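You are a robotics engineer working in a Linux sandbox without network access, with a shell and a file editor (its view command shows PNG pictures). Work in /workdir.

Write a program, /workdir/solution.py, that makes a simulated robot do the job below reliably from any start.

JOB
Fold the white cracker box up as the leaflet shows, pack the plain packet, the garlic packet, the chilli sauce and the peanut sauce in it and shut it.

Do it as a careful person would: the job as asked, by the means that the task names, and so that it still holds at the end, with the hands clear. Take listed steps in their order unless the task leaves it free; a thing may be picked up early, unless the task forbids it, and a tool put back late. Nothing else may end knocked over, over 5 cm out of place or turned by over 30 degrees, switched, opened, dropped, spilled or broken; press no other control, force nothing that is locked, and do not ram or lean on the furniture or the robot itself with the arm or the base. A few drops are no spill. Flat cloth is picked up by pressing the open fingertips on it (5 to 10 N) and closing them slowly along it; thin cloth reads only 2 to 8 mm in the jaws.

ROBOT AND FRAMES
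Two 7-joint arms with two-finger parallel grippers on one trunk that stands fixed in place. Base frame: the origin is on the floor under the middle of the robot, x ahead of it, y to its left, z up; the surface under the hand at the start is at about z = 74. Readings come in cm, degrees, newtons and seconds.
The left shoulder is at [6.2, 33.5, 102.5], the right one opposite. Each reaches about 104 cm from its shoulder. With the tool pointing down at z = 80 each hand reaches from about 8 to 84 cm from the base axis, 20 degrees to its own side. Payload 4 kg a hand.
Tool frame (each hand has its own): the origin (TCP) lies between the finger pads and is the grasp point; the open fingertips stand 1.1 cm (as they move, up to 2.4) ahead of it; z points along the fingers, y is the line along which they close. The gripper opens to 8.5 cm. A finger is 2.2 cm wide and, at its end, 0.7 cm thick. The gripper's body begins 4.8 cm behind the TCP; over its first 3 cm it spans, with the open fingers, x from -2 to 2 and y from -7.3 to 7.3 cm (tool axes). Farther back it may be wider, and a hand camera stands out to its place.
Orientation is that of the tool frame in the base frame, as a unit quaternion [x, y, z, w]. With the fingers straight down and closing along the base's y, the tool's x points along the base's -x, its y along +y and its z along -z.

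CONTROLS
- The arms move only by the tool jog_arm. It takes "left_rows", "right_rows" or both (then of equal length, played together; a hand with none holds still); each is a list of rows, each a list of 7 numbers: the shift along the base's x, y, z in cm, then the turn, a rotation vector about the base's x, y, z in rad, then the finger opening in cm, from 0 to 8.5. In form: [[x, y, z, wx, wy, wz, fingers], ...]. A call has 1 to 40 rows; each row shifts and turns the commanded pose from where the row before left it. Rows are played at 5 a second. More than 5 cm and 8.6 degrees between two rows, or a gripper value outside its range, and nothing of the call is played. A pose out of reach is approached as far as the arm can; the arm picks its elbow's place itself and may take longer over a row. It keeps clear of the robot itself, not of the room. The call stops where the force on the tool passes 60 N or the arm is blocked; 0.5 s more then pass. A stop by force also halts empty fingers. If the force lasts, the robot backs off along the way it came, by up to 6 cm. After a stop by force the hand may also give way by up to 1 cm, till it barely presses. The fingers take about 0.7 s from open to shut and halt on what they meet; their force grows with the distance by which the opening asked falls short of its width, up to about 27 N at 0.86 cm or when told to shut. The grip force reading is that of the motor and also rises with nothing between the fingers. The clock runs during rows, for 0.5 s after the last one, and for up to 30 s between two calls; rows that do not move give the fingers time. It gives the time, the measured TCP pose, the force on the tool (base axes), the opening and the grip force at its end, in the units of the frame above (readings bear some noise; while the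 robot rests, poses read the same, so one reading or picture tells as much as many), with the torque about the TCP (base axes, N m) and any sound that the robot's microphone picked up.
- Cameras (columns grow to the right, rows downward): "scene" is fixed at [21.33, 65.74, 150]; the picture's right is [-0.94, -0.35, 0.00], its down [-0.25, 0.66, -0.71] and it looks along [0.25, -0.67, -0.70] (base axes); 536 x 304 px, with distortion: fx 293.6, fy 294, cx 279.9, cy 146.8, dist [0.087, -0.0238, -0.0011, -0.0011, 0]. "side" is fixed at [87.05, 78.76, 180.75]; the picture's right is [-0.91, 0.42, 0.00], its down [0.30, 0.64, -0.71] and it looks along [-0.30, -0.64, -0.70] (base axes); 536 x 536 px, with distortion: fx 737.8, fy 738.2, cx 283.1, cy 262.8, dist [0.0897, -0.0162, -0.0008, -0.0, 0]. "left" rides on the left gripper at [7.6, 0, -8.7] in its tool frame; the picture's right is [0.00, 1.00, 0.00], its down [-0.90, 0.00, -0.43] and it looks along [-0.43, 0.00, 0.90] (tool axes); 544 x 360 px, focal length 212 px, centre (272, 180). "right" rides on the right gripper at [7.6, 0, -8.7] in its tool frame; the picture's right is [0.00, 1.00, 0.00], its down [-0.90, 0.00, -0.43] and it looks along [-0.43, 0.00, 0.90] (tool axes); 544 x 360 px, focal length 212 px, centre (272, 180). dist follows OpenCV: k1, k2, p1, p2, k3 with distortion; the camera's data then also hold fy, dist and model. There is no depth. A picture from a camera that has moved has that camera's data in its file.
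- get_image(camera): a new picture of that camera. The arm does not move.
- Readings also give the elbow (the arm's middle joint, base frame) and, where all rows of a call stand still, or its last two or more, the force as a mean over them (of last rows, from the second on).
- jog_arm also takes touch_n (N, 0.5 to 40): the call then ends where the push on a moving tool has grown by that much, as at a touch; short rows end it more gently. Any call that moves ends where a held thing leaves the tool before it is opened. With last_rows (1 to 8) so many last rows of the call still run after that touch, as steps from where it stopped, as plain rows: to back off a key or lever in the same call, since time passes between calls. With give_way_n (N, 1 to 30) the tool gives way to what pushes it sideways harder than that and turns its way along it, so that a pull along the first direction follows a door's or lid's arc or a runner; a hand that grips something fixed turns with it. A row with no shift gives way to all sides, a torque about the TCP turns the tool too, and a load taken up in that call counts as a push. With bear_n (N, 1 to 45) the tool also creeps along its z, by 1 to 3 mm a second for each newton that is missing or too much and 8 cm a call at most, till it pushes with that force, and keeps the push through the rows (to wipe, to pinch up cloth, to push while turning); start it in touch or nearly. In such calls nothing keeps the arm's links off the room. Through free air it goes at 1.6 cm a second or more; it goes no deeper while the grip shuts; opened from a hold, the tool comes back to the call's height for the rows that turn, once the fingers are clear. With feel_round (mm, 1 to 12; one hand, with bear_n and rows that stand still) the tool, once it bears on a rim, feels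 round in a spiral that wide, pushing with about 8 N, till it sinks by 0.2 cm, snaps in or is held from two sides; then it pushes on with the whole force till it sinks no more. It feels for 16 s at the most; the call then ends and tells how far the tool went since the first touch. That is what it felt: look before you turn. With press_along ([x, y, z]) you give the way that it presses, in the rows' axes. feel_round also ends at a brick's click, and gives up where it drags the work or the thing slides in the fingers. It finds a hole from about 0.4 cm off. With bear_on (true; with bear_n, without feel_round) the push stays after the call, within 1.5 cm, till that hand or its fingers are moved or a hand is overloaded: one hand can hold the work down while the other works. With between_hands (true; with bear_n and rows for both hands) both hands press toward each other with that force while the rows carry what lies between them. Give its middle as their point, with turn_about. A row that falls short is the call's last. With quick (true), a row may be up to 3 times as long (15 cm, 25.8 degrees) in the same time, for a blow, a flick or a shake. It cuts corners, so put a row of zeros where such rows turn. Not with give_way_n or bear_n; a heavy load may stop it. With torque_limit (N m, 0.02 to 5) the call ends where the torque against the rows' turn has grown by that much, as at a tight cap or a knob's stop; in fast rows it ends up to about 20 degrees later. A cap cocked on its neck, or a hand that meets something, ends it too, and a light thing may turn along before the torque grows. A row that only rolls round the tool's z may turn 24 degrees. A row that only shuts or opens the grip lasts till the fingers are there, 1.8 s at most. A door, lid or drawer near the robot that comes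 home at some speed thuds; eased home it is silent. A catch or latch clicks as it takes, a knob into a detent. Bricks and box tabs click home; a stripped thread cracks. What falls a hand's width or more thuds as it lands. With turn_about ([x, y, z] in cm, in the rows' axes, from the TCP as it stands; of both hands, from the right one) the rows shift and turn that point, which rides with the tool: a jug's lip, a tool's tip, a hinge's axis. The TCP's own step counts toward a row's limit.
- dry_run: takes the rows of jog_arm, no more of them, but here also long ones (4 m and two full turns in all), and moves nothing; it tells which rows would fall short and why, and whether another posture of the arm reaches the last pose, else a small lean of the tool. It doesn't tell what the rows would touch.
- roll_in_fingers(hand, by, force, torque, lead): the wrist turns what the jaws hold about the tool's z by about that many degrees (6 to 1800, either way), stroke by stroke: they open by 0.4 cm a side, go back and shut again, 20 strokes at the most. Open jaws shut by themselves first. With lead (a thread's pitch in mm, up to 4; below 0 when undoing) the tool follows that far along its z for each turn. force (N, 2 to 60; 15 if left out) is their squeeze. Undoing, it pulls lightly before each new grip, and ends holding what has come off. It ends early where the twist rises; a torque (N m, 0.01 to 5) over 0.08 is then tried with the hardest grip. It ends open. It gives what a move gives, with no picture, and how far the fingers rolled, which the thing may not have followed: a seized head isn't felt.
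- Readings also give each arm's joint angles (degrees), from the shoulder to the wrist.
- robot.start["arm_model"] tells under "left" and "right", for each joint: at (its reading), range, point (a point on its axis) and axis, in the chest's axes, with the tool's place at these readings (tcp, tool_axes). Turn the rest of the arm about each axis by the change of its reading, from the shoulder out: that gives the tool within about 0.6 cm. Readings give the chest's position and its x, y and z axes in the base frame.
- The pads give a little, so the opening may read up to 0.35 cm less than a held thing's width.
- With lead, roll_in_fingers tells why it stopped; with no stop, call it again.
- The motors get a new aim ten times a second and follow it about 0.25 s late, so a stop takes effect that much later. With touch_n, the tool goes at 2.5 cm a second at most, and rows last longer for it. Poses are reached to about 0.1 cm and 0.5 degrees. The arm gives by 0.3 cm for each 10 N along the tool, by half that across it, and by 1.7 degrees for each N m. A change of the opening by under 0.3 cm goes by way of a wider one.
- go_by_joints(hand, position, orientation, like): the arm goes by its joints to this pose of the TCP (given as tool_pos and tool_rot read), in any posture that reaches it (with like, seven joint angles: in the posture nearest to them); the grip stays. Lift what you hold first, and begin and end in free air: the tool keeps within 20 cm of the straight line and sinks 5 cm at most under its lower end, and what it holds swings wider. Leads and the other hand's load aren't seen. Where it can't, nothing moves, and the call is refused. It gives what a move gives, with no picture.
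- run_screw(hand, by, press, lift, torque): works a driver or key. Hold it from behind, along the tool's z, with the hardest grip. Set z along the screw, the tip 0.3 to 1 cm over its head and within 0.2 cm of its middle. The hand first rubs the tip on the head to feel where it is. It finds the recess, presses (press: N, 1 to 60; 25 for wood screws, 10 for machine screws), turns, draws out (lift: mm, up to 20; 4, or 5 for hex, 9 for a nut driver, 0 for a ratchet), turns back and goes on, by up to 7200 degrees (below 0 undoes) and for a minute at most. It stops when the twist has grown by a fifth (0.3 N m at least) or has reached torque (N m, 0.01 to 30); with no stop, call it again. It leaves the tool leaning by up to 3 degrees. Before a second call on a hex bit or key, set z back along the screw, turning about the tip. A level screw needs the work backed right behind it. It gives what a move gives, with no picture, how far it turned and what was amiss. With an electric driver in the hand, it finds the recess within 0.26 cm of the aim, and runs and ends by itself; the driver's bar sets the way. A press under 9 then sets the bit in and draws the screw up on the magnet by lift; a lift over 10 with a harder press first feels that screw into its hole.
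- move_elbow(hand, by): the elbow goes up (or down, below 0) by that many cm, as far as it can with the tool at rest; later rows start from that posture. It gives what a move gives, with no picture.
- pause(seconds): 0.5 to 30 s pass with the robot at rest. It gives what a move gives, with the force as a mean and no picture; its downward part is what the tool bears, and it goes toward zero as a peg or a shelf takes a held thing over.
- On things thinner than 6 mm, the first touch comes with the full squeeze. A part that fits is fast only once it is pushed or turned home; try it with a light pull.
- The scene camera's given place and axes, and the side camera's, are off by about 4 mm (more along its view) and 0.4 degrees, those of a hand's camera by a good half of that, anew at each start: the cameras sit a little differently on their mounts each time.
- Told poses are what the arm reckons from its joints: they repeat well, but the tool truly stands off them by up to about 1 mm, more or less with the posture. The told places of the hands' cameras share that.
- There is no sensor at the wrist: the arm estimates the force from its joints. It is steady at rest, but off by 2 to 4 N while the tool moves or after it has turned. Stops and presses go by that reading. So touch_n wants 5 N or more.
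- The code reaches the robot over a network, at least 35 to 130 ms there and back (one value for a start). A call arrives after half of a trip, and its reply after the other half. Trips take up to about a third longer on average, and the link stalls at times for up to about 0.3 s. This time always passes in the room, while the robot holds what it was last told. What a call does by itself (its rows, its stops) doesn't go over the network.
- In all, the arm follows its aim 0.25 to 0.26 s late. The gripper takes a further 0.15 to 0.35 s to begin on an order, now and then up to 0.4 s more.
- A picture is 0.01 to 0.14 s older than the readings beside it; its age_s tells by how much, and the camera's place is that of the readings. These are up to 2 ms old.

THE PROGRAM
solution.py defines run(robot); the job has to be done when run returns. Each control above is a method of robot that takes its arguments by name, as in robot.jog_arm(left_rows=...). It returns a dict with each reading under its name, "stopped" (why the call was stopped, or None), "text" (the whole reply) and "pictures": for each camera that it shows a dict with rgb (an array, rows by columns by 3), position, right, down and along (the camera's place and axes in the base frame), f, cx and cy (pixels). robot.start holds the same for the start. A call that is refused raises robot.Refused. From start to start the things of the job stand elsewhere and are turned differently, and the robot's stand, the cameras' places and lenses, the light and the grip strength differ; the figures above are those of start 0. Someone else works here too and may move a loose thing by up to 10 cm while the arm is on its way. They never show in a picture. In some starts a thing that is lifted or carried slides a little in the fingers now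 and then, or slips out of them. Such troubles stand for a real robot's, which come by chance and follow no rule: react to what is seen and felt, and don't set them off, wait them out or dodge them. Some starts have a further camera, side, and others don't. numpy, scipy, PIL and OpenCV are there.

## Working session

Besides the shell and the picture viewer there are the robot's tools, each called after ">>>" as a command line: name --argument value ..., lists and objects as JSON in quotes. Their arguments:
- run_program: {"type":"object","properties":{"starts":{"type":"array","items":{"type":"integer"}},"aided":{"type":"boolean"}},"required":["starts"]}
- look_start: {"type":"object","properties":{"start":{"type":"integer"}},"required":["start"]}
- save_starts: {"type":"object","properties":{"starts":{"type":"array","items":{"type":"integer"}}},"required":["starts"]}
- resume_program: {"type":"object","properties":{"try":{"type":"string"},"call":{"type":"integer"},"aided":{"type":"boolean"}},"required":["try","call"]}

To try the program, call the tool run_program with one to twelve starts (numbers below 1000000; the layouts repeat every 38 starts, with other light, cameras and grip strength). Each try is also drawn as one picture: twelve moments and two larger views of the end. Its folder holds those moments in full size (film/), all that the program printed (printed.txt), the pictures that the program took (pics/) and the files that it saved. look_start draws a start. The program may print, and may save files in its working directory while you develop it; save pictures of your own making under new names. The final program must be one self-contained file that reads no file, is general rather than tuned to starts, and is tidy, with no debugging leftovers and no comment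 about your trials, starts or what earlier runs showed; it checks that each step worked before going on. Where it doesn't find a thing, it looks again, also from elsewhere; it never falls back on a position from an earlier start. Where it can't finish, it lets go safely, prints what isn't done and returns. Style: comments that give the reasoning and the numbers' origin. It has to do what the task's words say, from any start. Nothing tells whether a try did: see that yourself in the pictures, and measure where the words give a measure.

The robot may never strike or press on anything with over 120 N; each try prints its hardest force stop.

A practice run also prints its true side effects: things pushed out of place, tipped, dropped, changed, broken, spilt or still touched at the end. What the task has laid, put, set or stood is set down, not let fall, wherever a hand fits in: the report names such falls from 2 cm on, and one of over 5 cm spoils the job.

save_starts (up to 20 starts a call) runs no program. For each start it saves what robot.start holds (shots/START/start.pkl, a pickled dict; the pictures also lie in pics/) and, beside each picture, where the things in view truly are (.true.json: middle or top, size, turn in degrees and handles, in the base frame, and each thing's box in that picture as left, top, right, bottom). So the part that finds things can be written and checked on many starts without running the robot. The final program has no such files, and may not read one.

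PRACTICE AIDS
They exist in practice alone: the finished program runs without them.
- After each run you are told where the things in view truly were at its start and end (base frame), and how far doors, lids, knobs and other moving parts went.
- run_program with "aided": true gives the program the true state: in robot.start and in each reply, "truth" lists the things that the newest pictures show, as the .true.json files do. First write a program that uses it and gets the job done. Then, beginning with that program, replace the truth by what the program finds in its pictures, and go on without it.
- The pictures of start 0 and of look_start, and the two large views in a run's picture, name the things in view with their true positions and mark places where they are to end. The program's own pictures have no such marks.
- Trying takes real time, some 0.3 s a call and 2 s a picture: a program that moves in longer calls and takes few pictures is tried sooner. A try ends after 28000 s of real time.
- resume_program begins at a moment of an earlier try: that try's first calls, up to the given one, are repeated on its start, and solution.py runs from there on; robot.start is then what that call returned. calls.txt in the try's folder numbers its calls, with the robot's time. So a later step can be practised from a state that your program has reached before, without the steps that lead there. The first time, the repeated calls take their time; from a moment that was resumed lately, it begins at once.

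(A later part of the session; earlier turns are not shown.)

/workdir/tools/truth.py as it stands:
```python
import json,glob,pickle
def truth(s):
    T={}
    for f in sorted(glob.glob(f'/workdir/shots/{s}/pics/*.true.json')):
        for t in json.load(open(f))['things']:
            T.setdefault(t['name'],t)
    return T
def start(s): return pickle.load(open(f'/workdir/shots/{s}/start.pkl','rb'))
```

```bash
cd /workdir && cat dev/p2.py; echo -----; cat dev/e03.py
```

```text
def free(b,h,d):
    """leave a contact: the command is ahead of the hand by its spring"""
    b.sync(h); p,R=b.cmd[h]; b.go(**{h:(p+b.B.apply(d),R,b.g[h])}); b.sync(h)
def hold(b,h,pt,R,F=42,g=0):
    b.go(**{h:hop(b,h,b.P([pt[0],pt[1],1.2],R,g))})
    press(b,h,F,DOWN,bear_on=True)
def brace(b,h,d,F=42):
    p,R=b.cmd[h]; press(b,h,F,DOWN,[(p+b.B.apply(d),R,b.g[h])],still=0,bear_on=True)
def edge_lift(b,h,H,u,L,R,F=21,t1=42,dt=3,gap=0.6):
    start=H+u*(L+gap+1.1)
    b.go(**{h:hop(b,h,b.P(start+UP*0.6,R))}); b.sync(h)
    b.go(**{h:b.P(start-UP*0.05,R)},step=0.4); b.sync(h); b.log('down')
    press(b,h,F,-u,still=5); b.log('bear')
    p0=b.tip(h)
    def arc(t): c,s=cs(t); return b.P(p0+u*L*(c-1)+UP*L*s,R)
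    press(b,h,F,-u,[arc(t) for t in np.arange(dt,t1+0.1,dt)],still=0); b.log('lifted')
    free(b,h,u*4.2+UP*1.0); b.log('free')
def overfold(b,h,H,u,L,R,t1,F,r=3.8,z0=0.6):
    def side(t): c,s=cs(t); return H+u*(L*c+0.15*s+1.1)+UP*np.interp(t,[40,88],[z0,r])
    first=side(0)+u*0.3
    p=b.tip(h)
    way=[b.P(A(first[0],first[1],p[2]),R),b.P(first,R)]
    way+=[b.P(side(t),R) for t in np.arange(25,91,9)]+[b.P(corner(H,u,t,r),R) for t in np.linspace(100,t1,int((t1-100)/10)+2)]
    b.go(**{h:way}); b.log('over')
    c,s=cs(t1); press(b,h,F,-u*s+UP*c,still=5); b.log('pressed')
    q=b.tip(h)
    b.go(**{h:[b.P(q+UP*2.5+u*0.8,R),b.P(q+UP*4.5+u*2.5,R),b.P(H+u*2.0+UP*7,R)]}); b.sync(h); b.log('off')
def ear(b,h,sx,sy,R,t1,alpha=80,r=3.6,z=1.3):
    u=EX*sx; H=A(sx*(9.65+z/np.tan(np.radians(alpha))),sy*7.8,z)
    def at(t):
        c,s=cs(t); e=EY*sy*c-u*s; m=-EY*sy*s-u*c
        return H+r*e-(0.15+abs(m[0])*1.1+abs(m[1])*0.9)*m
    first=at(0)+u*2.0
    b.go(**{h:hop(b,h,b.P(first,R),z=7)+[b.P(at(t),R) for t in np.linspace(0,t1,10)]},still=1); b.log('ear')
    b.go(**{h:[b.P(at(t1)-u*1.5+UP*1,R),b.P(at(t1)-u*2+UP*6,R)]}); b.sync(h)
def ready(b):
    RD=frame(DOWN,x=-EX)
    W=lambda p,R:(A(*p),R,0)
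    b.go(left=b.swing('left',W((42,22,100),frame(DOWN,x=-EX))),right=b.swing('right',W((42,-18,100),frame(DOWN,x=-EX))) if 0 else (A(42,-18,100),b.ori('right'),0))
    b.byj('right',W((42,-18,100),frame(DOWN,x=-EY)),40)

def front(b,h):
    R=frame(DOWN,x=EY)
    edge_lift(b,h,A(0,-13.3,0),-EY,4.85,R)
def wedge(b,h):
    def pose(y,z,lean):
        c,s=cs(lean); R=frame([0,s,-c],x=EY)
        return b.P(A(0,y,z),R,0,A(1.1,0,0))
    b.go(**{h:[pose(-19,3,0),pose(-18.7,0.25,0)]}); b.sync(h)
    b.go(**{h:[pose(-16.8,0.4,3),pose(-15.4,1.2,18)]},step=0.7,turn=4); b.log('under')
    for ts in ((15,22,30,38,46,54,62,70,80,90,98),):
        rr=lambda t:np.interp(t,[10,40,60],[7.2,7.2,7.8])
        b.go(**{h:[pose(-8.15-rr(t)*cs(t)[0],0.15+rr(t)*cs(t)[1],np.interp(t,[15,40,90],[20,20,0])) for t in ts]}); b.log(f'wedge {ts[-1]}')
    b.go(**{h:[pose(-12,8.5,0),pose(-16,10,0)]}); b.log('off')
def roll(b,h):
    def pose(y,z,lean,g,back=0.0):
        c,s=cs(lean); R=frame([0,s,-c],x=EX)
        return b.P(A(0,y,z),R,g,A(0,-(g/2+back),0))
    b.go(**{h:b.swing(h,pose(-17,9,0,0,0.75))+[pose(-17,5.6,0,0,0.75)]}); b.sync(h); b.log('behind')
    b.go(**{h:[pose(-8.15-7.8*cs(t)[0],0.15+7.8*cs(t)[1],0,0,0.75) for t in (45,55,65,75,85,95,102)]}); b.log('upright')
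    b.go(**{h:[pose(y,z,0,0,0.75) for y,z in ((-5.5,7.6),(-4.5,7.0),(-3.8,6.3),(-3.5,5.7))]}); b.log('top')
    b.go(**{h:[pose(-4.0,5.8,0,g) for g in (1,2,3,4)]+[pose(-4.0,5.7,8,5.3),pose(-4.0,5.6,16,5.6),pose(-4.0,5.4,24,5.4),pose(-4.0,5.1,32,5.1)]},still=1); b.log('straddle'); b.pic(h)
    def pinch(t):
        r=np.interp(t,[40,90],[3.3,2.9]); c,s=cs(t)
        I=A(-7.3+r*c+0.15*s,4.9-r*s+0.15*c); d=I-A(-8.0,min(2.3,I[1]))
        return pose(*I,np.degrees(np.arctan2(d[1],d[0])),np.linalg.norm(d))
    for ts in ((8,16,24),(32,40,48),(56,64,72),(80,90)):
        b.go(**{h:[pinch(t) for t in ts]}); b.log(f'down {ts[-1]}')
        if ts[0]==32: b.pic(h)
    r=b.shift(h,[0,0,0],g=0,still=3); b.log('pinch'); print([l for l in r['text'].split('\n') if 'click' in l or 'sound' in l])
    r=b.shift(h,[0,0,0],g=3,still=3); b.log('open')
    b.shift(h,[0,0,7]); b.log('up','side'); b.pic(h)
def hold(b,h,pt,R,lean=A(0,0,0),F=43,g=0):
    d=unit(DOWN+0.2*lean)
    for i in range(3):
        b.go(**{h:hop(b,h,b.P(A(pt[0],pt[1],0.5)-d*0.7,R,g))})
        r=press(b,h,F,d,bear_on=True)
        if not r['stopped']: return
        free(b,h,UP*2)
def overfold(b,h,H,u,L,R,t1,r=3.8,z0=0.6,dwell=6):
    def side(t): c,s=cs(t); return H+u*(L*c+0.15*s+1.1)+UP*np.interp(t,[40,88],[z0,r])
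    first=side(0)+u*0.3
    p=b.tip(h)
    way=[b.P(A(first[0],first[1],p[2]),R),b.P(first,R)]
    way+=[b.P(side(t),R) for t in np.arange(25,91,9)]+[b.P(corner(H,u,t,r),R) for t in np.linspace(100,t1,int((t1-100)/10)+2)]
    b.go(**{h:way}); b.log('over')
    def angle():
        q=b.tip(h)-H; a=q@u-1.1; z=q[2]-0.15
        return np.degrees(np.arctan2(z,a)+np.arcsin(0.15/np.hypot(a,z)))
    for i in range(3):
        t=angle(); c,s=cs(t)
        if t>t1-1.5: break
        p,Q=b.cmd[h]; d=(-u*s+UP*c)*min(0.8,r*np.radians(t1-t)*1.6)
        b.take(b.r.jog_arm(**{h+'_rows':[[*map(float,b.B.apply(d)),0,0,0,0]]})); b.log(f'more {t:.0f}->{angle():.0f}')
    b.take(b.r.pause(seconds=dwell)); b.log(f'held {angle():.0f}')
    free(b,h,UP*1.5+u*0.5); q=b.tip(h)
    b.go(**{h:[b.P(q+UP*2.0+u*1.5,R),b.P(H+u*2.0+UP*7,R)]}); b.sync(h); b.log('off')
def ear(b,h,sx,sy,R,t1,alpha=88,r=3.6,z=1.3,dwell=4):
    u=EX*sx; H=A(sx*(9.65+z/np.tan(np.radians(alpha))),sy*7.8,z)
    def at(t):
        c,s=cs(t); e=EY*sy*c-u*s; m=-EY*sy*s-u*c
        return H+r*e-(0.15+abs(m[0])*1.1+abs(m[1])*0.9)*m
    first=at(0)+u*3.0
    b.go(**{h:hop(b,h,b.P(first,R),z=7)+[b.P(at(t),R) for t in np.linspace(0,t1,10)]},still=1); b.log('ear')
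    b.take(b.r.pause(seconds=dwell))
    b.go(**{h:[b.P(at(t1)-u*1.5+UP*1,R),b.P(at(t1)-u*2+UP*6,R)]}); b.sync(h)
def overfold(b,h,H,u,L,R,t1,F,r=3.8,z0=0.6,dwell=28):
    def side(t): c,s=cs(t); return H+u*(L*c+0.15*s+1.1)+UP*np.interp(t,[40,88],[z0,r])
    first=side(0)+u*0.3
    p=b.tip(h)
    way=[b.P(A(first[0],first[1],p[2]),R),b.P(first,R)]
    way+=[b.P(side(t),R) for t in np.arange(25,91,9)]+[b.P(corner(H,u,t,r),R) for t in np.linspace(100,t1,int((t1-100)/10)+2)]
    b.go(**{h:way}); b.log('over')
    c,s=cs(t1); press(b,h,F,-u*s+UP*c,still=dwell); b.log('pressed')
    free(b,h,UP*2.5+u*0.5); q=b.tip(h)
    b.go(**{h:[b.P(q+UP*2.0+u*1.5,R),b.P(H+u*2.0+UP*7,R)]}); b.sync(h); b.log('off')
def ear(b,h,sx,sy,R,t1,alpha=90,r=3.6,z=1.3,dwell=4):
    u=EX*sx; H=A(sx*(9.65+z/np.tan(np.radians(alpha))),sy*7.8,z)
    def at(t):
        c,s=cs(t); e=EY*sy*c-u*s; m=-EY*sy*s-u*c
        return H+r*e-(0.15+abs(m[0])*1.1+abs(m[1])*0.9)*m
    first=H+u*6.6+EY*sy*2.2
    b.go(**{h:hop(b,h,b.P(first,R),z=7)+[b.P(at(t),R) for t in np.linspace(-30,t1,12)]},still=1); b.log('ear')
    b.take(b.r.pause(seconds=dwell))
    b.go(**{h:[b.P(at(t1)-u*1.5+UP*1,R),b.P(at(t1)-u*2+UP*6,R)]}); b.sync(h)
def front(b,h):
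    R=frame(DOWN,x=EY)
    edge_lift(b,h,A(0,-8.15,0),-EY,10.0,R,F=13,t1=30,dt=1.5)
def roll(b,h):
    def pose(y,z,lean,g,back=0.0):
        c,s=cs(lean); R=frame([0,s,-c],x=EX)
        return b.P(A(0,y,z),R,g,A(0,-(g/2+back),0))
    b.go(**{h:b.swing(h,pose(-17,9,0,0,0.75))+[pose(-17,5.6,0,0,0.75)]}); b.sync(h); b.log('behind')
    b.go(**{h:[pose(-8.15-7.8*cs(t)[0],0.15+7.8*cs(t)[1],0,0,0.75) for t in (45,55,65,75,85,95,102)]}); b.log('upright')
    b.go(**{h:[pose(y,z,0,0,0.75) for y,z in ((-5.5,7.6),(-4.5,7.0),(-3.8,6.3),(-3.5,5.7))]}); b.log('top')
    b.go(**{h:[pose(-4.0,5.8,0,g) for g in (1,2,3,4)]+[pose(-4.0,5.7,8,5.3),pose(-4.0,5.6,16,5.6),pose(-4.0,5.4,24,5.4),pose(-4.0,5.1,32,5.1)]},still=1); b.log('straddle')
    def pinch(t):
        r=np.interp(t,[40,90],[3.3,2.9]); c,s=cs(t)
        I=A(-7.3+r*c+0.15*s,4.9-r*s+0.15*c); d=I-A(-8.0,min(2.3,I[1]))
        return pose(*I,np.degrees(np.arctan2(d[1],d[0])),np.linalg.norm(d))
    for ts in ((8,16,24),(32,40,48),(56,64,72)):
        b.go(**{h:[pinch(t) for t in ts]}); b.log(f'down {ts[-1]}')
    b.go(**{h:[pose(-5.8,1.2,0,2.5)]},still=1); b.log('deep')
    for g in (1.8,1.0,0):
        r=b.go(**{h:[pose(-8.2+max(g,0.9),1.2,0,g)]},still=3); b.log(f'pinch {g} grip {b.st["right_grip_force"]}')
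    b.pic(h)
    r=b.shift(h,[0,0.3,0],g=3,still=3); b.log('open')
    b.shift(h,[0,0,7]); b.log('up','side'); b.pic(h)
def lidpt(bw,lid,r,n=0.0):
    """point r along the lid from its hinge, n off its inner face; (y,z)"""
    c,s=cs(bw); c2,s2=cs(bw+lid)
    return A(8.17+4.81*c+r*c2-n*s2,0.15+4.81*s+r*s2+n*c2)
def raise_lid(b):
    RR=frame([0,0.3,-1],x=[0,-1,0])
    hold(b,'right',(4,1),RR,F=25); b.log('hold')
    R=frame(DOWN,x=-EY); h='left'; x=-8.75
    def at(t,g): y,z=lidpt(t,0,7.5,2.9); return b.P([x,y,z-1.0],R,g)
    b.go(left=hop(b,h,at(0,2.5),z=7)); b.go(left=at(0,0),still=3); b.log('pinched')
    for ts in ((5,10,15,20,25,30),(37,45,52,60),(68,76,84,92)):
        b.go(left=[at(t,0) for t in ts]); b.log(f'raise {ts[-1]}')
    b.take(b.r.pause(seconds=5)); b.log('held','side')
    b.go(left=[at(t,0) for t in (84,76,68,60,55)]); b.go(left=at(55,2.5),still=2); b.shift(h,[0,0,8]); b.log('let go')
    free(b,'right',UP*5)
def shut(b):
    RR=frame([0,0.7,-1],x=[0,-1,0]); h='left'
    b.go(right=hop(b,'right',b.P([0,-7.8,6],RR,0,A(1.1,0,0)),z=9)); press(b,'right',30,DOWN,bear_on=True); b.log('hold')
    R=frame(DOWN,x=-EY)
    def behind(t): y,z=lidpt(t,0,15.3,-0.15); return b.P([0,y+1.1,z-2.8],R)
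    def over(t): y,z=lidpt(90,t,12,-0.15); return b.P([0,y+1.1,z],R)
    b.go(left=hop(b,h,behind(18),z=17)); b.log('behind')
    b.go(left=[behind(t) for t in (26,34,42,50,58,66)]); b.log('mid'); b.go(left=[behind(t) for t in (74,82,90)]); b.log('up')
    for ts in ((8,16,24,32),(40,48,56)):
        b.go(left=[over(t) for t in ts]); b.log(f'over {ts[-1]}')
    b.pic('side')
    free(b,'right',UP*3.5-EY*3); b.shift('right',[0,-8,0]); b.log('hold off')
    for ts in ((62,68),(72,76),(80,84),(87,90),(92,)):
        b.go(left=[over(t) for t in ts]); b.log(f'over {ts[-1]}')
    b.pic('side')
    press(b,h,12,DOWN,still=5); b.log('press')
    b.take(b.r.pause(seconds=5)); b.log('held','side')
    free(b,h,UP*3); b.log('free'); b.shift(h,[0,0,12]); b.log('away','side')
def wallhold(b,x=0):
    RR=frame([0,0.7,-1],x=[0,-1,0])
    b.go(right=hop(b,'right',b.P([x,-7.9,5.8],RR,0,A(1.1,0,0)),z=9)); press(b,'right',30,DOWN,bear_on=True); b.log('hold')
def raise_lid(b):
    h='left'; x=-8.9
    def at(t,g):
        R=rot(EX,t*0.85-25)*frame(DOWN,x=-EY); y,z=lidpt(t,0,7.5,2.9); return b.P([x,y,z],R,g,A(0,0,-1.0))
    b.go(left=hop(b,h,at(0,2.5),z=7)); b.go(left=at(0,0),still=3); b.log('pinched')
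    for ts in ((5,10,15,20,25,30),(37,45,52,60,68,75)):
        b.go(left=[at(t,0) for t in ts]); b.log(f'raise {ts[-1]}')
    b.take(b.r.pause(seconds=5)); b.log('held','side')
    b.go(left=[at(t,0) for t in (68,60,52,45)]); b.go(left=at(45,2.5),still=2); b.shift(h,[0,0,8]); b.log('let go')
def shut(b):
    h='left'; R=frame(DOWN,x=-EY)
    def behind(t): y,z=lidpt(t,0,15.3,-0.15); return b.P([0,y+1.1,z-2.8],R)
    def over(t): y,z=lidpt(90,t,12,-0.15); return b.P([0,y+1.1,z],R)
    b.go(left=hop(b,h,behind(15),z=19)); b.log('behind')
    b.go(left=[behind(t) for t in (22,28,34,42,50,58,66)]); b.log('mid'); b.go(left=[behind(t) for t in (74,82,90)]); b.log('up')
    for ts in ((8,16,24,32),(40,48,56),(60,64),(68,),(72,),(75,),(78,)):
        b.go(left=[over(t) for t in ts]); b.log(f'over {ts[-1]}')
    b.pic('side')
    free(b,'right',UP*2-EY*1.0); b.shift('right',[0,-8,2]); b.log('hold off')
    for ts in ((82,86),(88,90),(92,)):
        b.go(left=[over(t) for t in ts]); b.log(f'over {ts[-1]}')
    press(b,h,12,DOWN,still=5); b.log('press')
    b.take(b.r.pause(seconds=5)); b.log('held','side')
    free(b,h,UP*3); b.log('free'); b.shift(h,[0,0,12]); b.log('away','side')
def tuck(b,r=5):
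    h='left'
    def over(t,r,lean=0):
        y,z=lidpt(90,t,r,-0.15); c,s=cs(lean)
        return b.P([0,y,z],frame([0,-s,-c],x=-EY),0,A(1.1,0,0))
    def guide(y,z,lean=12):
        c,s=cs(lean); return b.P([0,y,z],frame([0,s,-c],x=-EY),0,A(-1.1,0,0))
    free(b,'right',UP*2-EY*2.5); b.log('hold off')
    b.go(left=[over(60,11,7),over(64,10,14),over(66,r,20)],right=[guide(-11,7,28),guide(-11,6.5,20),guide(-11,5.8)]); b.log('ready')
    for y in (-8.5,-7.5,-6.7):
        b.go(right=guide(y,5.8),step=1); b.log(f'push {y}')
    b.pic('side')
    for t in (72,76,80):
        b.go(left=over(t,r,20)); b.log(f'over {t}')
    b.go(right=[guide(-9,6),guide(-16,9)],left=[over(82,r,20),over(84,9,10),over(86,12,0)]); b.log('guide off')
    for t in (88,90,92):
        b.go(left=over(t,12)); b.log(f'over {t}')
    press(b,h,12,DOWN,still=5); b.log('press')
    b.take(b.r.pause(seconds=5)); b.log('held','side')
    free(b,h,UP*3); b.log('free'); b.shift(h,[0,0,12]); b.log('away','side')
def guidehold(b,y=-7.05,lean=8,F=25):
    c,s=cs(lean); RR=frame([0,s,-c],x=-EY)
    b.go(right=hop(b,'right',b.P([0,y-0.1,5.9],RR,0,A(-1.1,0,0)),z=7)); press(b,'right',F,DOWN,bear_on=True); b.log('hold')
def shut2(b,r=10,lean=25):
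    h='left'; c,s=cs(lean); R=frame([0,-s,-c],x=EY)
    def behind(t): y,z=lidpt(t,0,12.5,-0.15); return b.P([0,y,z],R,0,A(-1.1,0,0))
    def over(t): y,z=lidpt(90,t,r,-0.15); return b.P([0,y,z],R,0,A(np.interp(t,[60,70],[-1.1,1.1]),0,0))
    b.go(left=hop(b,h,b.P([0,33,6],R),z=19)); b.log('behind')
    b.go(left=[behind(t) for t in (30,36,42,50,58,66)]); b.log('mid'); b.go(left=[behind(t) for t in (74,82,90)]); b.log('up')
    for ts in ((8,16,24,32),(40,48,56),(60,64),(68,),(72,),(76,),(80,)):
        b.go(left=[over(t) for t in ts]); b.log(f'over {ts[-1]}')
    b.pic('side')
    free(b,'right',UP*2-EY*0.5); b.shift('right',[0,-6,3]); b.log('hold off')
    for ts in ((83,86),(88,90),(92,)):
        b.go(left=[over(t) for t in ts]); b.log(f'over {ts[-1]}')
    press(b,h,20,DOWN,still=5); b.log('press')
    b.take(b.r.pause(seconds=5)); b.log('held','side')
    free(b,h,UP*3); b.log('free'); b.shift(h,[0,0,12]); b.log('away','side')
-----
def run(robot):
    b=mkbot(robot); b.boxframe(); ready(b)
    RR=frame([0,0.6,-1],x=[0,-1,0]); RL=frame([0,-0.5,-1],x=[0,1,0])
    R=frame(DOWN,x=-EX); b.pic('side')
    for sx in (1,-1):
        u=EX*sx
        hold(b,'right',(0,-2),RR,u); b.log('hold')
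        edge_lift(b,'left',A(9.65*sx,0,0),u,4.85,R)
        overfold(b,'left',A(9.65*sx,4,0),u,4.85,R,160,25)
        free(b,'right',UP*2); b.boxframe()
    hold(b,'right',(0,-3),RR)
    for sx in (-1,1):
        ear(b,'left',sx,1,R,155); b.log('ear off')
    free(b,'right',UP*4); b.boxframe()
    b.go(left=b.swing('left',b.P([0,14,12],RL)),right=hop(b,'right',b.P([0,-14,12],frame(DOWN,x=EX)),z=12))
    hold(b,'left',(0,3.0),RL,-EY); b.log('hold','side')
    R=frame(DOWN,x=EX)
    for sx in (-1,1):
        ear(b,'right',sx,-1,R,145); b.log('ear off')
    front(b,'right'); wedge(b,'right'); roll(b,'right')
```

```bash
cd /workdir && cat dv/dbg.py dv/zz.py dv/survey.py; echo ----; cat tools/mock.py tools/src.py
```

```text
import re as _re, pickle as _pk, builtins as _bi
np.set_printoptions(precision=2, suppress=True, linewidth=200)
_LOG=open('log.txt','w')
def print(*a): _LOG.write(' '.join(map(str,a))+'\n'); _LOG.flush()
SHORT={'left side':'LS','right side':'RS','left front ear':'LFE','right front ear':'RFE','left back ear':'LBE','right back ear':'RBE','front wall':'FW','wall top':'WT','inner wall':'IW','back wall':'BW','lid':'LID','left lid wing':'LW','right lid wing':'RW','lid flap':'FL'}
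_D=dict(T={},new={},seen={},n=0,pics=[])
_call=Arms.call
def _take(r):
    if r.get('truth'):
        tr=r['truth']; tr=tr['things'] if isinstance(tr,dict) else tr
        _D['new']={t['name'].replace('white cracker box ',''):t for t in tr}; _D['T'].update(_D['new'])
def _dcall(self,name,**a):
    try: r=_call(self,name,**a)
    except self.robot.Refused as e: print('  REFUSED',name,str(e)[:200]); raise
    _D['n']+=1
    for l in r.get('text','').split('\n'):
        if l and not _re.match(r'(left|right)_|chest|time|(left|right) joints allow|taken|stops so far',l): print('  TEXT',_D['n'],l[:170])
    _take(r)
    if name=='get_image':
        c=a['camera']; p=r['pictures'][c]
        _pk.dump(dict(cam=c,pic=p,truth=_D['new'],opening=self.state.get(c+'_opening'),mount=self.mount.get(c),joints={h:self.state[h+'_joint angles'] for h in HANDS},ctx=_D.get('ctx')),open('v%03d_%s.pkl'%(_D['n'],c),'wb'))
    return r
Arms.call=_dcall
def _truepose():
    T=_D['new']; b=T.get('white cracker box')
    if not b: return None
    p={k:np.array(v['pivot'][:2]) for k,v in T.items() if 'pivot' in v}; yaw=b['yaw']
    for a,c,o in(('left side','right side',0),('front wall','back wall',90)):
        if a in p and c in p: d=p[c]-p[a]; yaw=np.clip(np.degrees(np.arctan2(d[1],d[0]))-o,b['yaw']-.5,b['yaw']+.5); break
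    return vec(*b['centre'][:2],yaw)
def _arms(robot):
    if 'arm_model' not in robot.start: robot.start['arm_model']=_pk.load(open('/workdir/shots/0/start.pkl','rb'))['arm_model']
    _take(robot.start)
_run=run
def run(robot):
    import traceback
    try: _arms(robot); _run(robot)
    except Exception: print('CRASH',traceback.format_exc()[-900:])
def run(robot):
    a=Arms(robot); f,q=search_blank(View(robot.start['pictures']['scene'])); print(f.pose,q)
    def P(x,y,z,cam,g=8.5): return Pose(f.world([x,y,z]),f.rot*tool(DOWN,cam),g)
    a.jog('left',Pose((40,22,106),a.aim['left'].rot,8.5)); a.jog('right',Pose((42,-20,104),a.aim['right'].rot,8.5))
    t=a.state['time']
    a.wall=(vec(0,1),-48.)
    p=Pose((38,-22,104),tool(DOWN,-EY),8.5); a.by_joints('right',p,a.posture('right',p)); print('byj',a.state['time']-t,a.state['right_joint angles'])
    def go(h,p):
        t=a.state['time']
        while a.chain[h].stretch(p)>68: p=p.moved(unit((a.chain[h].shoulder-p.position)*(1,1,0)))
        try: a.travel(h,p); a.view(h)
        except (Trouble,robot.Refused) as e: print('T',e)
        print(h,'%.1f'%(a.state['time']-t),a.state[h+'_joint angles'],a.state[h+'_elbow'])
    go('left',P(-3,8,32,-EX)); go('left',P(0,10,32,-EY)); a.view('scene')
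    a.travel('left',Pose((35,30,108),tool(DOWN,-EX),8.5))
    go('right',P(0,-3,30,-EY)); go('right',P(0,-3,30,EX))
    go('right',Pose((52,-26,100),tool(DOWN,EX),8.5))
----
"""kinematic mock: python3 tools/mock.py STARTS..  (runs solution.py in /tmp)"""
import sys,os,pickle,copy,numpy as np,cv2
sys.path.insert(0,'/workdir/tools')
from truth import truth,start
from scipy.spatial.transform import Rotation as Rot
class Mock:
    class Refused(Exception): pass
    def __init__(s,n,G):
        s.G=G; s.n=n; s.start=start(n); s.T=truth(n); s.t=0; s.H=('left','right')
        s.K={h:G['Chain'](s.start,h) for h in s.H}; s.q={h:np.radians(s.start[h+'_joint angles']) for h in s.H}
        s.cmd={h:s.K[h].forward(s.q[h])[:2] for h in s.H}; s.g={h:8.5 for h in s.H}; s.F={h:np.zeros(3) for h in s.H}; s.calls=0; s.watch=lambda h:None; s.render=None; s.heard=''
    def reply(s,stopped=None):
        r=dict(stopped=stopped,text=s.heard,time=round(s.t,1),pictures={}); s.calls+=1
        for h in s.H:
            p,R,P,_=s.K[h].forward(s.q[h])
            r.update({h+'_tool_pos':p,h+'_tool_rot':Rot.from_matrix(R).as_quat(),h+'_opening':s.g[h],h+'_wrist_force':s.F[h],h+'_grip_force':0,h+'_joint angles':np.degrees(s.q[h]).round(2).tolist(),h+'_elbow':P[3].round(1)})
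        return r
    def track(s,h):
        K=s.K[h]; p,Rm=s.cmd[h]; q=s.q[h].copy()
        for i in range(12):
            x,R,P,A=K.forward(q); e=np.r_[(p-x)/30,Rot.from_matrix(Rm@R.T).as_rotvec()]
            if np.abs(e).max()<3e-4: break
            J=np.vstack([np.cross(A,x-P).T/30,A.T]); dq=J.T@np.linalg.solve(J@J.T+1e-4*np.eye(6),e)
            q=np.clip(q+dq*min(1,0.15/np.abs(dq).max()),K.limit[:,0],K.limit[:,1])
        s.q[h]=q; s.watch(h)
    def jog_arm(s,left_rows=None,right_rows=None,**o):
        for h,rows in(('left',left_rows),('right',right_rows)):
            if rows is None: continue
            assert 1<=len(rows)<=40; s.t+=0.2*len(rows)+0.6
            for r in rows:
                assert np.linalg.norm(r[:3])<=5 and np.degrees(np.linalg.norm(r[3:6]))<=8.6 and 0<=r[6]<=8.5,r
                p,R=s.cmd[h]; s.cmd[h]=(p+r[:3],Rot.from_rotvec(r[3:6]).as_matrix()@R); s.g[h]=r[6]; s.track(h)
            s.F[h]=np.zeros(3)
            if 'bear_n' in o:
                d=np.array(o['press_along']); s.F[h]=-d*o['bear_n']; p,R=s.cmd[h]; s.cmd[h]=(p+d*0.6,R); s.track(h)
        return s.reply()
    def go_by_joints(s,hand,position,orientation,like):
        q0=s.q[hand]; q1=np.radians(like); s.t+=1+np.degrees(np.abs(q1-q0).max())/35
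        for t in np.linspace(0,1,15): s.q[hand]=q0+(q1-q0)*t; s.watch(hand)
        s.cmd[hand]=(np.array(position),Rot.from_quat(orientation).as_matrix()); s.track(hand); return s.reply()
    def pause(s,seconds): assert .5<=seconds<=30; s.t+=seconds; return s.reply()
    def get_image(s,camera):
        c=dict(s.start['pictures'][camera])
        if camera in s.H:
            p,R,_,_=s.K[camera].forward(s.q[camera]); c.update(position=p+R@(7.6,0,-8.7),right=R@(0,1,0),down=R@(-.9033,0,-.429),along=R@(-.429,0,.9033))
        if s.render: c['rgb']=s.render(c)
        return dict(stopped=None,text='',pictures={camera:c})
def load():
    os.makedirs('/tmp/mock%d'%os.getpid(),exist_ok=True); os.chdir('/tmp/mock%d'%os.getpid()); G={}; exec(compile(open('/workdir/solution.py').read(),'/workdir/solution.py','exec'),G); return G
if __name__=='__main__':
    for n in map(int,sys.argv[1:]):
        G=load(); m=Mock(n,G); G['run'](m); print(n,m.t,m.calls); print(open('log.txt').read())
import glob,sys
sys.path.insert(0,'/workdir/tools')
exec(''.join(open(f).read() for f in sorted(glob.glob('/workdir/src/*.py'))))
from truth import truth,start
np.set_printoptions(precision=2,suppress=True,linewidth=200)
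def truepose(T):
    b=T['white cracker box']; p={k.replace('white cracker box ',''):np.array(v['pivot'][:2]) for k,v in T.items() if 'pivot' in v}
    yaw=b['yaw']
    if 'inner wall' in p and 'lid' in p: d=p['lid']-p['inner wall']; yaw=np.degrees(np.arctan2(d[1],d[0]))-90
    return vec(*b['centre'][:2],yaw)
import pickle
def dumps(d,pat='*'): return [dict(pickle.load(open(f,'rb')),f=f) for f in sorted(glob.glob(f'/workdir/runs/{d}/v{pat}.pkl'))]
def mkview(r,mounts=None):
    c=r['cam']; return View(r['pic'],c,r['opening'],mounts[c] if mounts else r['mount']) if c in HANDS else View(r['pic'])
def tile(ims,n=3,name='a'):
    H=max(i.shape[0] for i in ims); W=max(i.shape[1] for i in ims); ims=[cv2.copyMakeBorder(np.ascontiguousarray(i),0,H-i.shape[0],0,W-i.shape[1],0) for i in ims]
    while len(ims)%n: ims.append(ims[0]*0)
    cv2.imwrite(f'/workdir/view/{name}.png',np.vstack([np.hstack(ims[i:i+n]) for i in range(0,len(ims),n)])[:,:,::-1])
def overlay(v,frame,angles,reach=3):
    im=v.told['rgb'].copy(); im[np.isnan(v.colour[...,0])]//=2
    i,f,px,n,found,seen=card_edges(v,card_faces(frame,angles),reach)
    for p,a,b in zip(px,found,seen):
        if b: cv2.circle(im,tuple(map(int,p)),1,(0,255,0) if a else (255,0,0),-1)
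    return im
```

View /workdir/start0/pics/000_side.png

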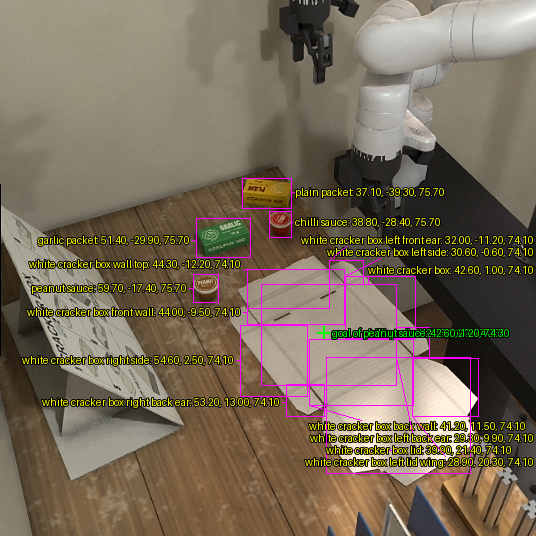

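```bash
cd /workdir && ls runs | tail -30; ls dev; for f in dev/e0[4-9].py dev/e1*.py; do echo "## $f"; cat $f; echo; done 2>/dev/null | tail -90; cat tools/truth.py; cat tools/mosaic.py
```

```text
022_start0
023_start0
024_start0
025_start7
026_start0
027_start0
028_start0
029_start0
030_start0
031_start0
032_start0
033_start0
034_start0
035_start0
036_start0
037_start0
038_start0
039_start0
040_start0
040_start10
040_start12
040_start15
040_start2
040_start21
040_start25
040_start33
041_start0
041_start12
041_start21
041_start33
e01.py
e02.py
e03.py
e04.py
e05.py
e06.py
e07.py
kin.py
lib.py
p2.py
prim.py
## dev/e04.py
def run(robot):
    b=mkbot(robot); b.boxframe()
    RR=frame([0,0.55,-1],x=[0,-1,0]); RV=frame(DOWN,x=[0,-1,0])
    b.byj('right',b.P([0,-22,22],RR))
    b.go(left=b.swing('left',b.P([10,10,14],frame(DOWN,x=-EX))))
    R=frame(DOWN,x=-EX)
    for name,RH,g in (('lean',RR,5),('vert',RV,5)):
        b.boxframe()
        hold(b,'right',(0,-4.5),RH,40,g=g); b.log('hold '+name,'side')
        for i in range(3):
            press(b,'right',40,DOWN,[(b.cmd['right'][0]+b.B.apply([0.5,0,0]),b.cmd['right'][1],g)],still=2,bear_on=True); b.log('drag')
        b.shift('right',[0,0,3]); b.sync('right'); b.boxframe()
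        hold(b,'right',(0,-4.5),RH,40,g=g); b.log('hold '+name,'side')
        start=A(-16.0,-3,0) if name=='vert' else A(-16,3,0)
        b.go(left=hop(b,'left',b.P(start+UP*0.6,R))); b.sync('left')
        b.go(left=b.P(start-UP*0.05,R),step=0.4); b.sync('left'); b.log('down')
        for F in (10,15,20,25,30):
            press(b,'left',F,EX,still=5,bear_on=True); b.log(f'bear {F}')
        b.shift('left',[-2,0,1]); b.sync('left'); b.log('off')
        b.shift('right',[0,0,3]); b.sync('right'); b.log('off')

## dev/e05.py
def padlift(b,h,H,u,L,F,ts,g=4.5,tilt=7,flip=1):
    c,s=cs(tilt); R=frame(DOWN*c-u*s,y=u*flip); off=A(0,flip*g/2,0)
    P=lambda p: b.P(p,R,g,off)
    tip=lambda: b.tip(h)+R.apply(off)
    start=H+u*(L+0.6)
    b.go(**{h:hop(b,h,P(start+UP*0.7))}); b.sync(h)
    b.go(**{h:P(start+UP*0.05)},step=0.4); b.sync(h); b.log(f'down {tip()}')
    press(b,h,F,-u,still=4); b.log(f'bear {F} {tip()}')
    p0=tip(); t0=0
    def arc(t): c,s=cs(t); return P(p0+u*L*(c-1)+UP*L*s)
    for t1 in ts:
        press(b,h,F,-u,[arc(t) for t in np.arange(t0+3,t1+0.1,3)],still=0); b.log(f'arc {t1} {tip()}'); t0=t1
    b.shift(h,u*1.5+UP*0.5); b.sync(h); b.log('off')
def run(robot):
    b=mkbot(robot); b.boxframe()
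    RR=frame([0,0.55,-1],x=[0,-1,0]); RV=frame(DOWN,x=[0,-1,0])
    b.byj('right',b.P([0,-22,22],RR))
    hold(b,'right',(0,-4.5),RR,35,g=8.5); b.log('hold','side')
    padlift(b,'left',A(9.65,4,0),EX,4.85,7,(9,18,30,45),flip=-1)
    padlift(b,'left',A(-9.65,4,0),-EX,4.85,11,(9,18,30,45),flip=1)
    for Rh,g in ((RV,0),(RR,0),(RV,8.5)):
        b.shift('right',[0,0,2]); b.shift('right',[0,0,1]); b.boxframe()
        hold(b,'right',(0,-4.5),Rh,15,g=g); b.log('hold')
        press(b,'right',15,DOWN,[(b.cmd['right'][0]+b.B.apply([3,0,0]),b.cmd['right'][1],g)],still=2,step=0.5); b.log('drag')

## dev/e06.py
def run(robot):
    b=mkbot(robot); b.pic('side'); b.boxframe(); b.log('start')
    free(b,'right',UP*3); b.boxframe(); guidehold(b); shut2(b)

## dev/e07.py
def run(robot):
    b=mkbot(robot); b.boxframe(); ready(b)
    RR=frame([0,0.6,-1],x=[0,-1,0]); RL=frame([0,-0.5,-1],x=[0,1,0])
    hold(b,'right',(0,-2),RR,EX); b.log('hold','side')
    R=frame(DOWN,x=-EX); h='left'
    sx=1; u=EX*sx
    edge_lift(b,h,A(9.65*sx,0,0),u,4.85,R)
    H=A(9.65*sx,4,0); L=4.85; r=3.8
    def side(t): c,s=cs(t); return H+u*(L*c+0.15*s+1.1)+UP*np.interp(t,[40,88],[0.6,r])
    first=side(0)+u*0.3; p=b.tip(h)
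    b.go(**{h:[b.P(A(first[0],first[1],p[2]),R),b.P(first,R)]+[b.P(side(t),R) for t in np.arange(25,91,9)]})
    def to(t1): b.go(**{h:[b.P(corner(H,u,t,r),R) for t in np.linspace(95,t1,int((t1-95)/12)+2)]})
    def back(t1): b.sync(h); b.go(**{h:[b.P(corner(H,u,t,r),R) for t in np.linspace(t1-10,95,4)]+[b.P(H+u*3.5+UP*r,R)]})
    def wait(t): b.take(robot.pause(seconds=t))
    to(135); b.log('135'); back(135); b.log('rest'); wait(15); b.log('rest+15')
    for i in range(2): to(135); b.log('135'); back(135); b.log('rest again')
    to(135); b.log('135'); wait(5); b.log('held5'); back(135); b.log('rest')
    to(135); b.log('135'); wait(20); b.log('held20'); back(135); b.log('rest'); wait(15); b.log('rest+15')
    to(170); b.log('170'); press(b,h,35,DOWN,still=4); b.log('pressed'); back(170); b.log('rest')
    to(175); b.log('175'); press(b,h,44,DOWN,still=4); b.log('pressed'); wait(10); b.log('held'); back(175); b.log('rest');  wait(15); b.log('rest+15','side')

## dev/e1*.py

import json,glob,pickle
def truth(s):
    T={}
    for f in sorted(glob.glob(f'/workdir/shots/{s}/pics/*.true.json')):
        for t in json.load(open(f))['things']:
            T.setdefault(t['name'],t)
    return T
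def start(s): return pickle.load(open(f'/workdir/shots/{s}/start.pkl','rb'))
import sys; sys.path.insert(0,'/workdir/tools')
from truth import *; from top import *
cam=sys.argv[1]; ids=list(map(int,sys.argv[2:])); ims=[]
for s in ids:
    c=start(s)['pictures'][cam]; im=top(c,20,110,-60,75,3.2)[:,:,::-1].copy()
    for x in range(20,111,10): cv2.line(im,(0,int((110-x)*3.2)),(6,int((110-x)*3.2)),(0,255,255),1)
    for y in range(-60,76,20): cv2.putText(im,str(y),(int((75-y)*3.2)-8,im.shape[0]-3),0,0.35,(0,255,255))
    cv2.putText(im,str(s),(10,20),0,0.7,(0,0,255),2); ims.append(im)
while len(ims)%4: ims.append(ims[0]*0)
cv2.imwrite('/workdir/view/a.png',np.vstack([np.hstack(ims[i:i+4]) for i in range(0,len(ims),4)]))
```

```bash
cd /workdir && ls runs/039_start0 runs/041_start0; cat runs/033_start0/log.txt | tail -30; python3 tools/mosaic.py scene 0 1 2 3 4 5 6 7 8 9 10 11; cat tools/top.py
```

```text
runs/039_start0:
calls.txt
film
film.png
jog.txt
log.txt
pics
printed.txt
solution.py

runs/041_start0:
calls.txt
film
film.png
log.txt
pics
printed.txt
solution.py
v006_left.pkl
v009_left.pkl
v010_scene.pkl
v014_right.pkl
v017_right.pkl
v019_right.pkl
[moved]  L(8.07,23.63,10.10) F(-1,1,0) g0.0 R(3.94,-16.86,9.24) F(2,1,0) g3.0 | LBE=90 WT=91 IW=88 box(3.9,-9.0,0.1) y7 t0
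[hold]  L(4.09,32.66,10.15) F(0,0,-1) g0.0 R(0.16,15.22,0.76) F(-8,-5,31) g0.0 |  box(0.2,0.2,0.1) y7 t0
[down]  L(14.95,19.09,-0.01) F(-2,1,3) g0.0 R(0.18,15.23,0.75) F(-11,-6,41) g0.0 |  box(0.3,0.2,0.2) y7 t0
[bear]  L(14.59,19.24,0.33) F(20,0,0) g0.0 R(0.17,15.27,0.75) F(-11,-7,43) g0.0 | RW=4 box(0.3,0.3,0.2) y7 t0
[lifted]  L(11.36,19.16,2.73) F(6,1,0) g0.0 R(0.18,15.34,0.77) F(-12,-8,42) g0.0 | RW=79 box(0.4,0.3,0.2) y8 t0
[free]  L(15.31,19.09,3.56) F(1,0,-1) g0.0 R(0.19,15.34,0.77) F(-11,-7,42) g0.0 | RW=38 box(0.4,0.3,0.2) y8 t0
[over]  L(7.37,24.54,1.33) F(3,0,3) g0.0 R(0.20,15.35,0.77) F(-11,-6,42) g0.0 | RW=162 box(0.4,0.3,0.2) y8 t0
[pressed]  L(7.17,24.55,0.72) F(3,2,13) g0.0 R(0.21,15.36,0.77) F(-11,-6,41) g0.0 | RW=172 box(0.4,0.3,0.2) y8 t0
[off]  L(11.10,24.57,6.90) F(-2,0,-1) g0.0 R(0.22,15.37,0.77) F(-11,-6,41) g0.0 | RW=101 box(0.5,0.3,0.2) y8 t0
  !short right 1.9 0.7 
[hold]  L(10.98,24.03,6.89) F(0,1,-1) g0.0 R(0.11,14.84,0.78) F(-4,-6,40) g0.0 |  box(0.1,-0.0,0.2) y8 t0
[down]  L(-14.96,18.93,-0.02) F(1,1,1) g0.0 R(0.12,14.85,0.77) F(-4,-8,45) g0.0 |  box(0.1,-0.0,0.2) y8 t0
[bear]  L(-13.84,19.11,0.01) F(-18,1,6) g0.0 R(0.34,14.94,0.78) F(-2,-6,42) g0.0 |  box(0.2,0.1,0.2) y7 t0
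[lifted]  L(-11.59,19.05,2.73) F(-8,2,3) g0.0 R(0.82,15.01,0.78) F(3,-3,41) g0.0 | LW=57 box(0.4,0.1,0.2) y6 t0
[free]  L(-15.32,19.00,3.73) F(1,1,0) g0.0 R(0.82,15.01,0.78) F(3,-3,41) g0.0 | LW=25 box(0.4,0.1,0.2) y6 t0
[over]  L(-7.12,24.41,1.28) F(-1,1,4) g0.0 R(0.82,15.02,0.78) F(4,-3,43) g0.0 | LW=154 box(0.4,0.1,0.2) y6 t0
[pressed]  L(-6.86,24.41,0.57) F(-2,2,12) g0.0 R(0.82,15.02,0.78) F(4,-3,42) g0.0 | LW=172 box(0.4,0.1,0.2) y6 t0
[off]  L(-11.17,24.56,6.95) F(1,1,-1) g0.0 R(0.82,15.02,0.78) F(5,-3,43) g0.0 | LW=100 box(0.4,0.1,0.2) y6 t0
  !short right 2.1 1.2 
[wings]  L(-11.49,24.33,6.96) F(1,1,-1) g0.0 R(-0.02,14.88,0.78) F(6,3,11) g0.0 |  box(0.0,0.0,0.1) y7 t0
[hold]  L(-11.56,24.37,6.96) F(0,1,-1) g0.0 R(-0.51,14.37,0.76) F(-7,-11,41) g0.0 |  box(-0.1,0.0,0.2) y7 t0
[down]  L(0.07,33.93,0.00) F(-2,1,-1) g0.0 R(-0.49,14.39,0.76) F(-8,-11,43) g0.0 |  box(-0.1,0.0,0.2) y7 t0
[bear]  L(-0.05,33.40,0.03) F(-1,24,1) g0.0 R(-0.48,14.40,0.76) F(-7,-12,42) g0.0 |  box(-0.1,0.1,0.2) y7 t0
[lifted]  L(-0.05,32.07,3.02) F(-3,17,8) g0.0 R(-0.47,14.39,0.76) F(-8,-12,42) g0.0 | FL=49 box(-0.1,0.0,0.2) y7 t0
[free]  L(-0.04,35.32,3.61) F(-1,0,-3) g0.0 R(-0.46,14.41,0.76) F(-8,-11,42) g0.0 | FL=21 box(0.0,0.1,0.2) y7 t0
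[over]  L(0.10,26.25,0.96) F(-2,3,0) g0.0 R(-0.42,14.44,0.76) F(-7,-12,43) g0.0 | FL=168 box(0.0,0.1,0.2) y7 t0
[pressed]  L(0.13,26.16,0.70) F(-5,6,14) g0.0 R(-0.40,14.46,0.76) F(-7,-12,41) g0.0 | FL=172 box(0.0,0.1,0.2) y7 t0
[off]  L(0.08,30.25,7.07) F(-3,1,-3) g0.0 R(-0.39,14.46,0.76) F(-6,-11,41) g0.0 | FL=101 box(0.0,0.1,0.2) y7 t0
  !short right 1.9 0.4 
[flap]  L(0.13,30.24,7.00) F(-2,2,-4) g0.0 R(-0.42,14.44,0.82) F(2,-4,9) g0.0 |  box(0.0,0.2,0.2) y7 t0
import numpy as np, cv2
def project(c,P):
    d=P-np.asarray(c['position']); z=d@np.asarray(c['along']); zz=np.where(z>0.5,z,np.nan)
    x=d@np.asarray(c['right'])/zz; y=d@np.asarray(c['down'])/zz
    if c.get('dist') is not None:
        k1,k2,p1,p2,k3=c['dist']; r=x*x+y*y; r=np.where(r<2.2,r,np.nan); f=1+k1*r+k2*r*r+k3*r**3
        x,y=x*f+2*p1*x*y+p2*(r+2*x*x),y*f+p1*(r+2*y*y)+2*p2*x*y
    return np.stack([c['f']*x+c['cx'],c.get('fy',c['f'])*y+c['cy']],-1)
def top(c,x0,x1,y0,y1,s,z=74.0):
    X,Y=np.meshgrid(np.arange(x1,x0,-1/s),np.arange(y1,y0,-1/s),indexing='ij')
    uv=np.nan_to_num(project(c,np.stack([X,Y,X*0+z],-1)),nan=-9).astype(np.float32)
    return cv2.remap(c['rgb'],uv[...,0]-0.5,uv[...,1]-0.5,cv2.INTER_LINEAR)
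import json
def load(f):
    c=json.load(open(f[:-4]+'.json')); c['rgb']=cv2.imread(f)[:,:,::-1].copy(); return c
def boxview(c,cen,yaw,s=30,z=74.3,xr=(-16,16),yr=(-20,34)):
    X,Y=np.meshgrid(np.arange(xr[1],xr[0],-1/s),np.arange(yr[1],yr[0],-1/s),indexing='ij')
    a=np.radians(yaw); P=np.stack([cen[0]+X*np.cos(a)-Y*np.sin(a),cen[1]+X*np.sin(a)+Y*np.cos(a),X*0+z],-1)
    uv=np.nan_to_num(project(c,P),nan=-9).astype(np.float32)
    return cv2.remap(c['rgb'],uv[...,0]-0.5,uv[...,1]-0.5,cv2.INTER_CUBIC)
```

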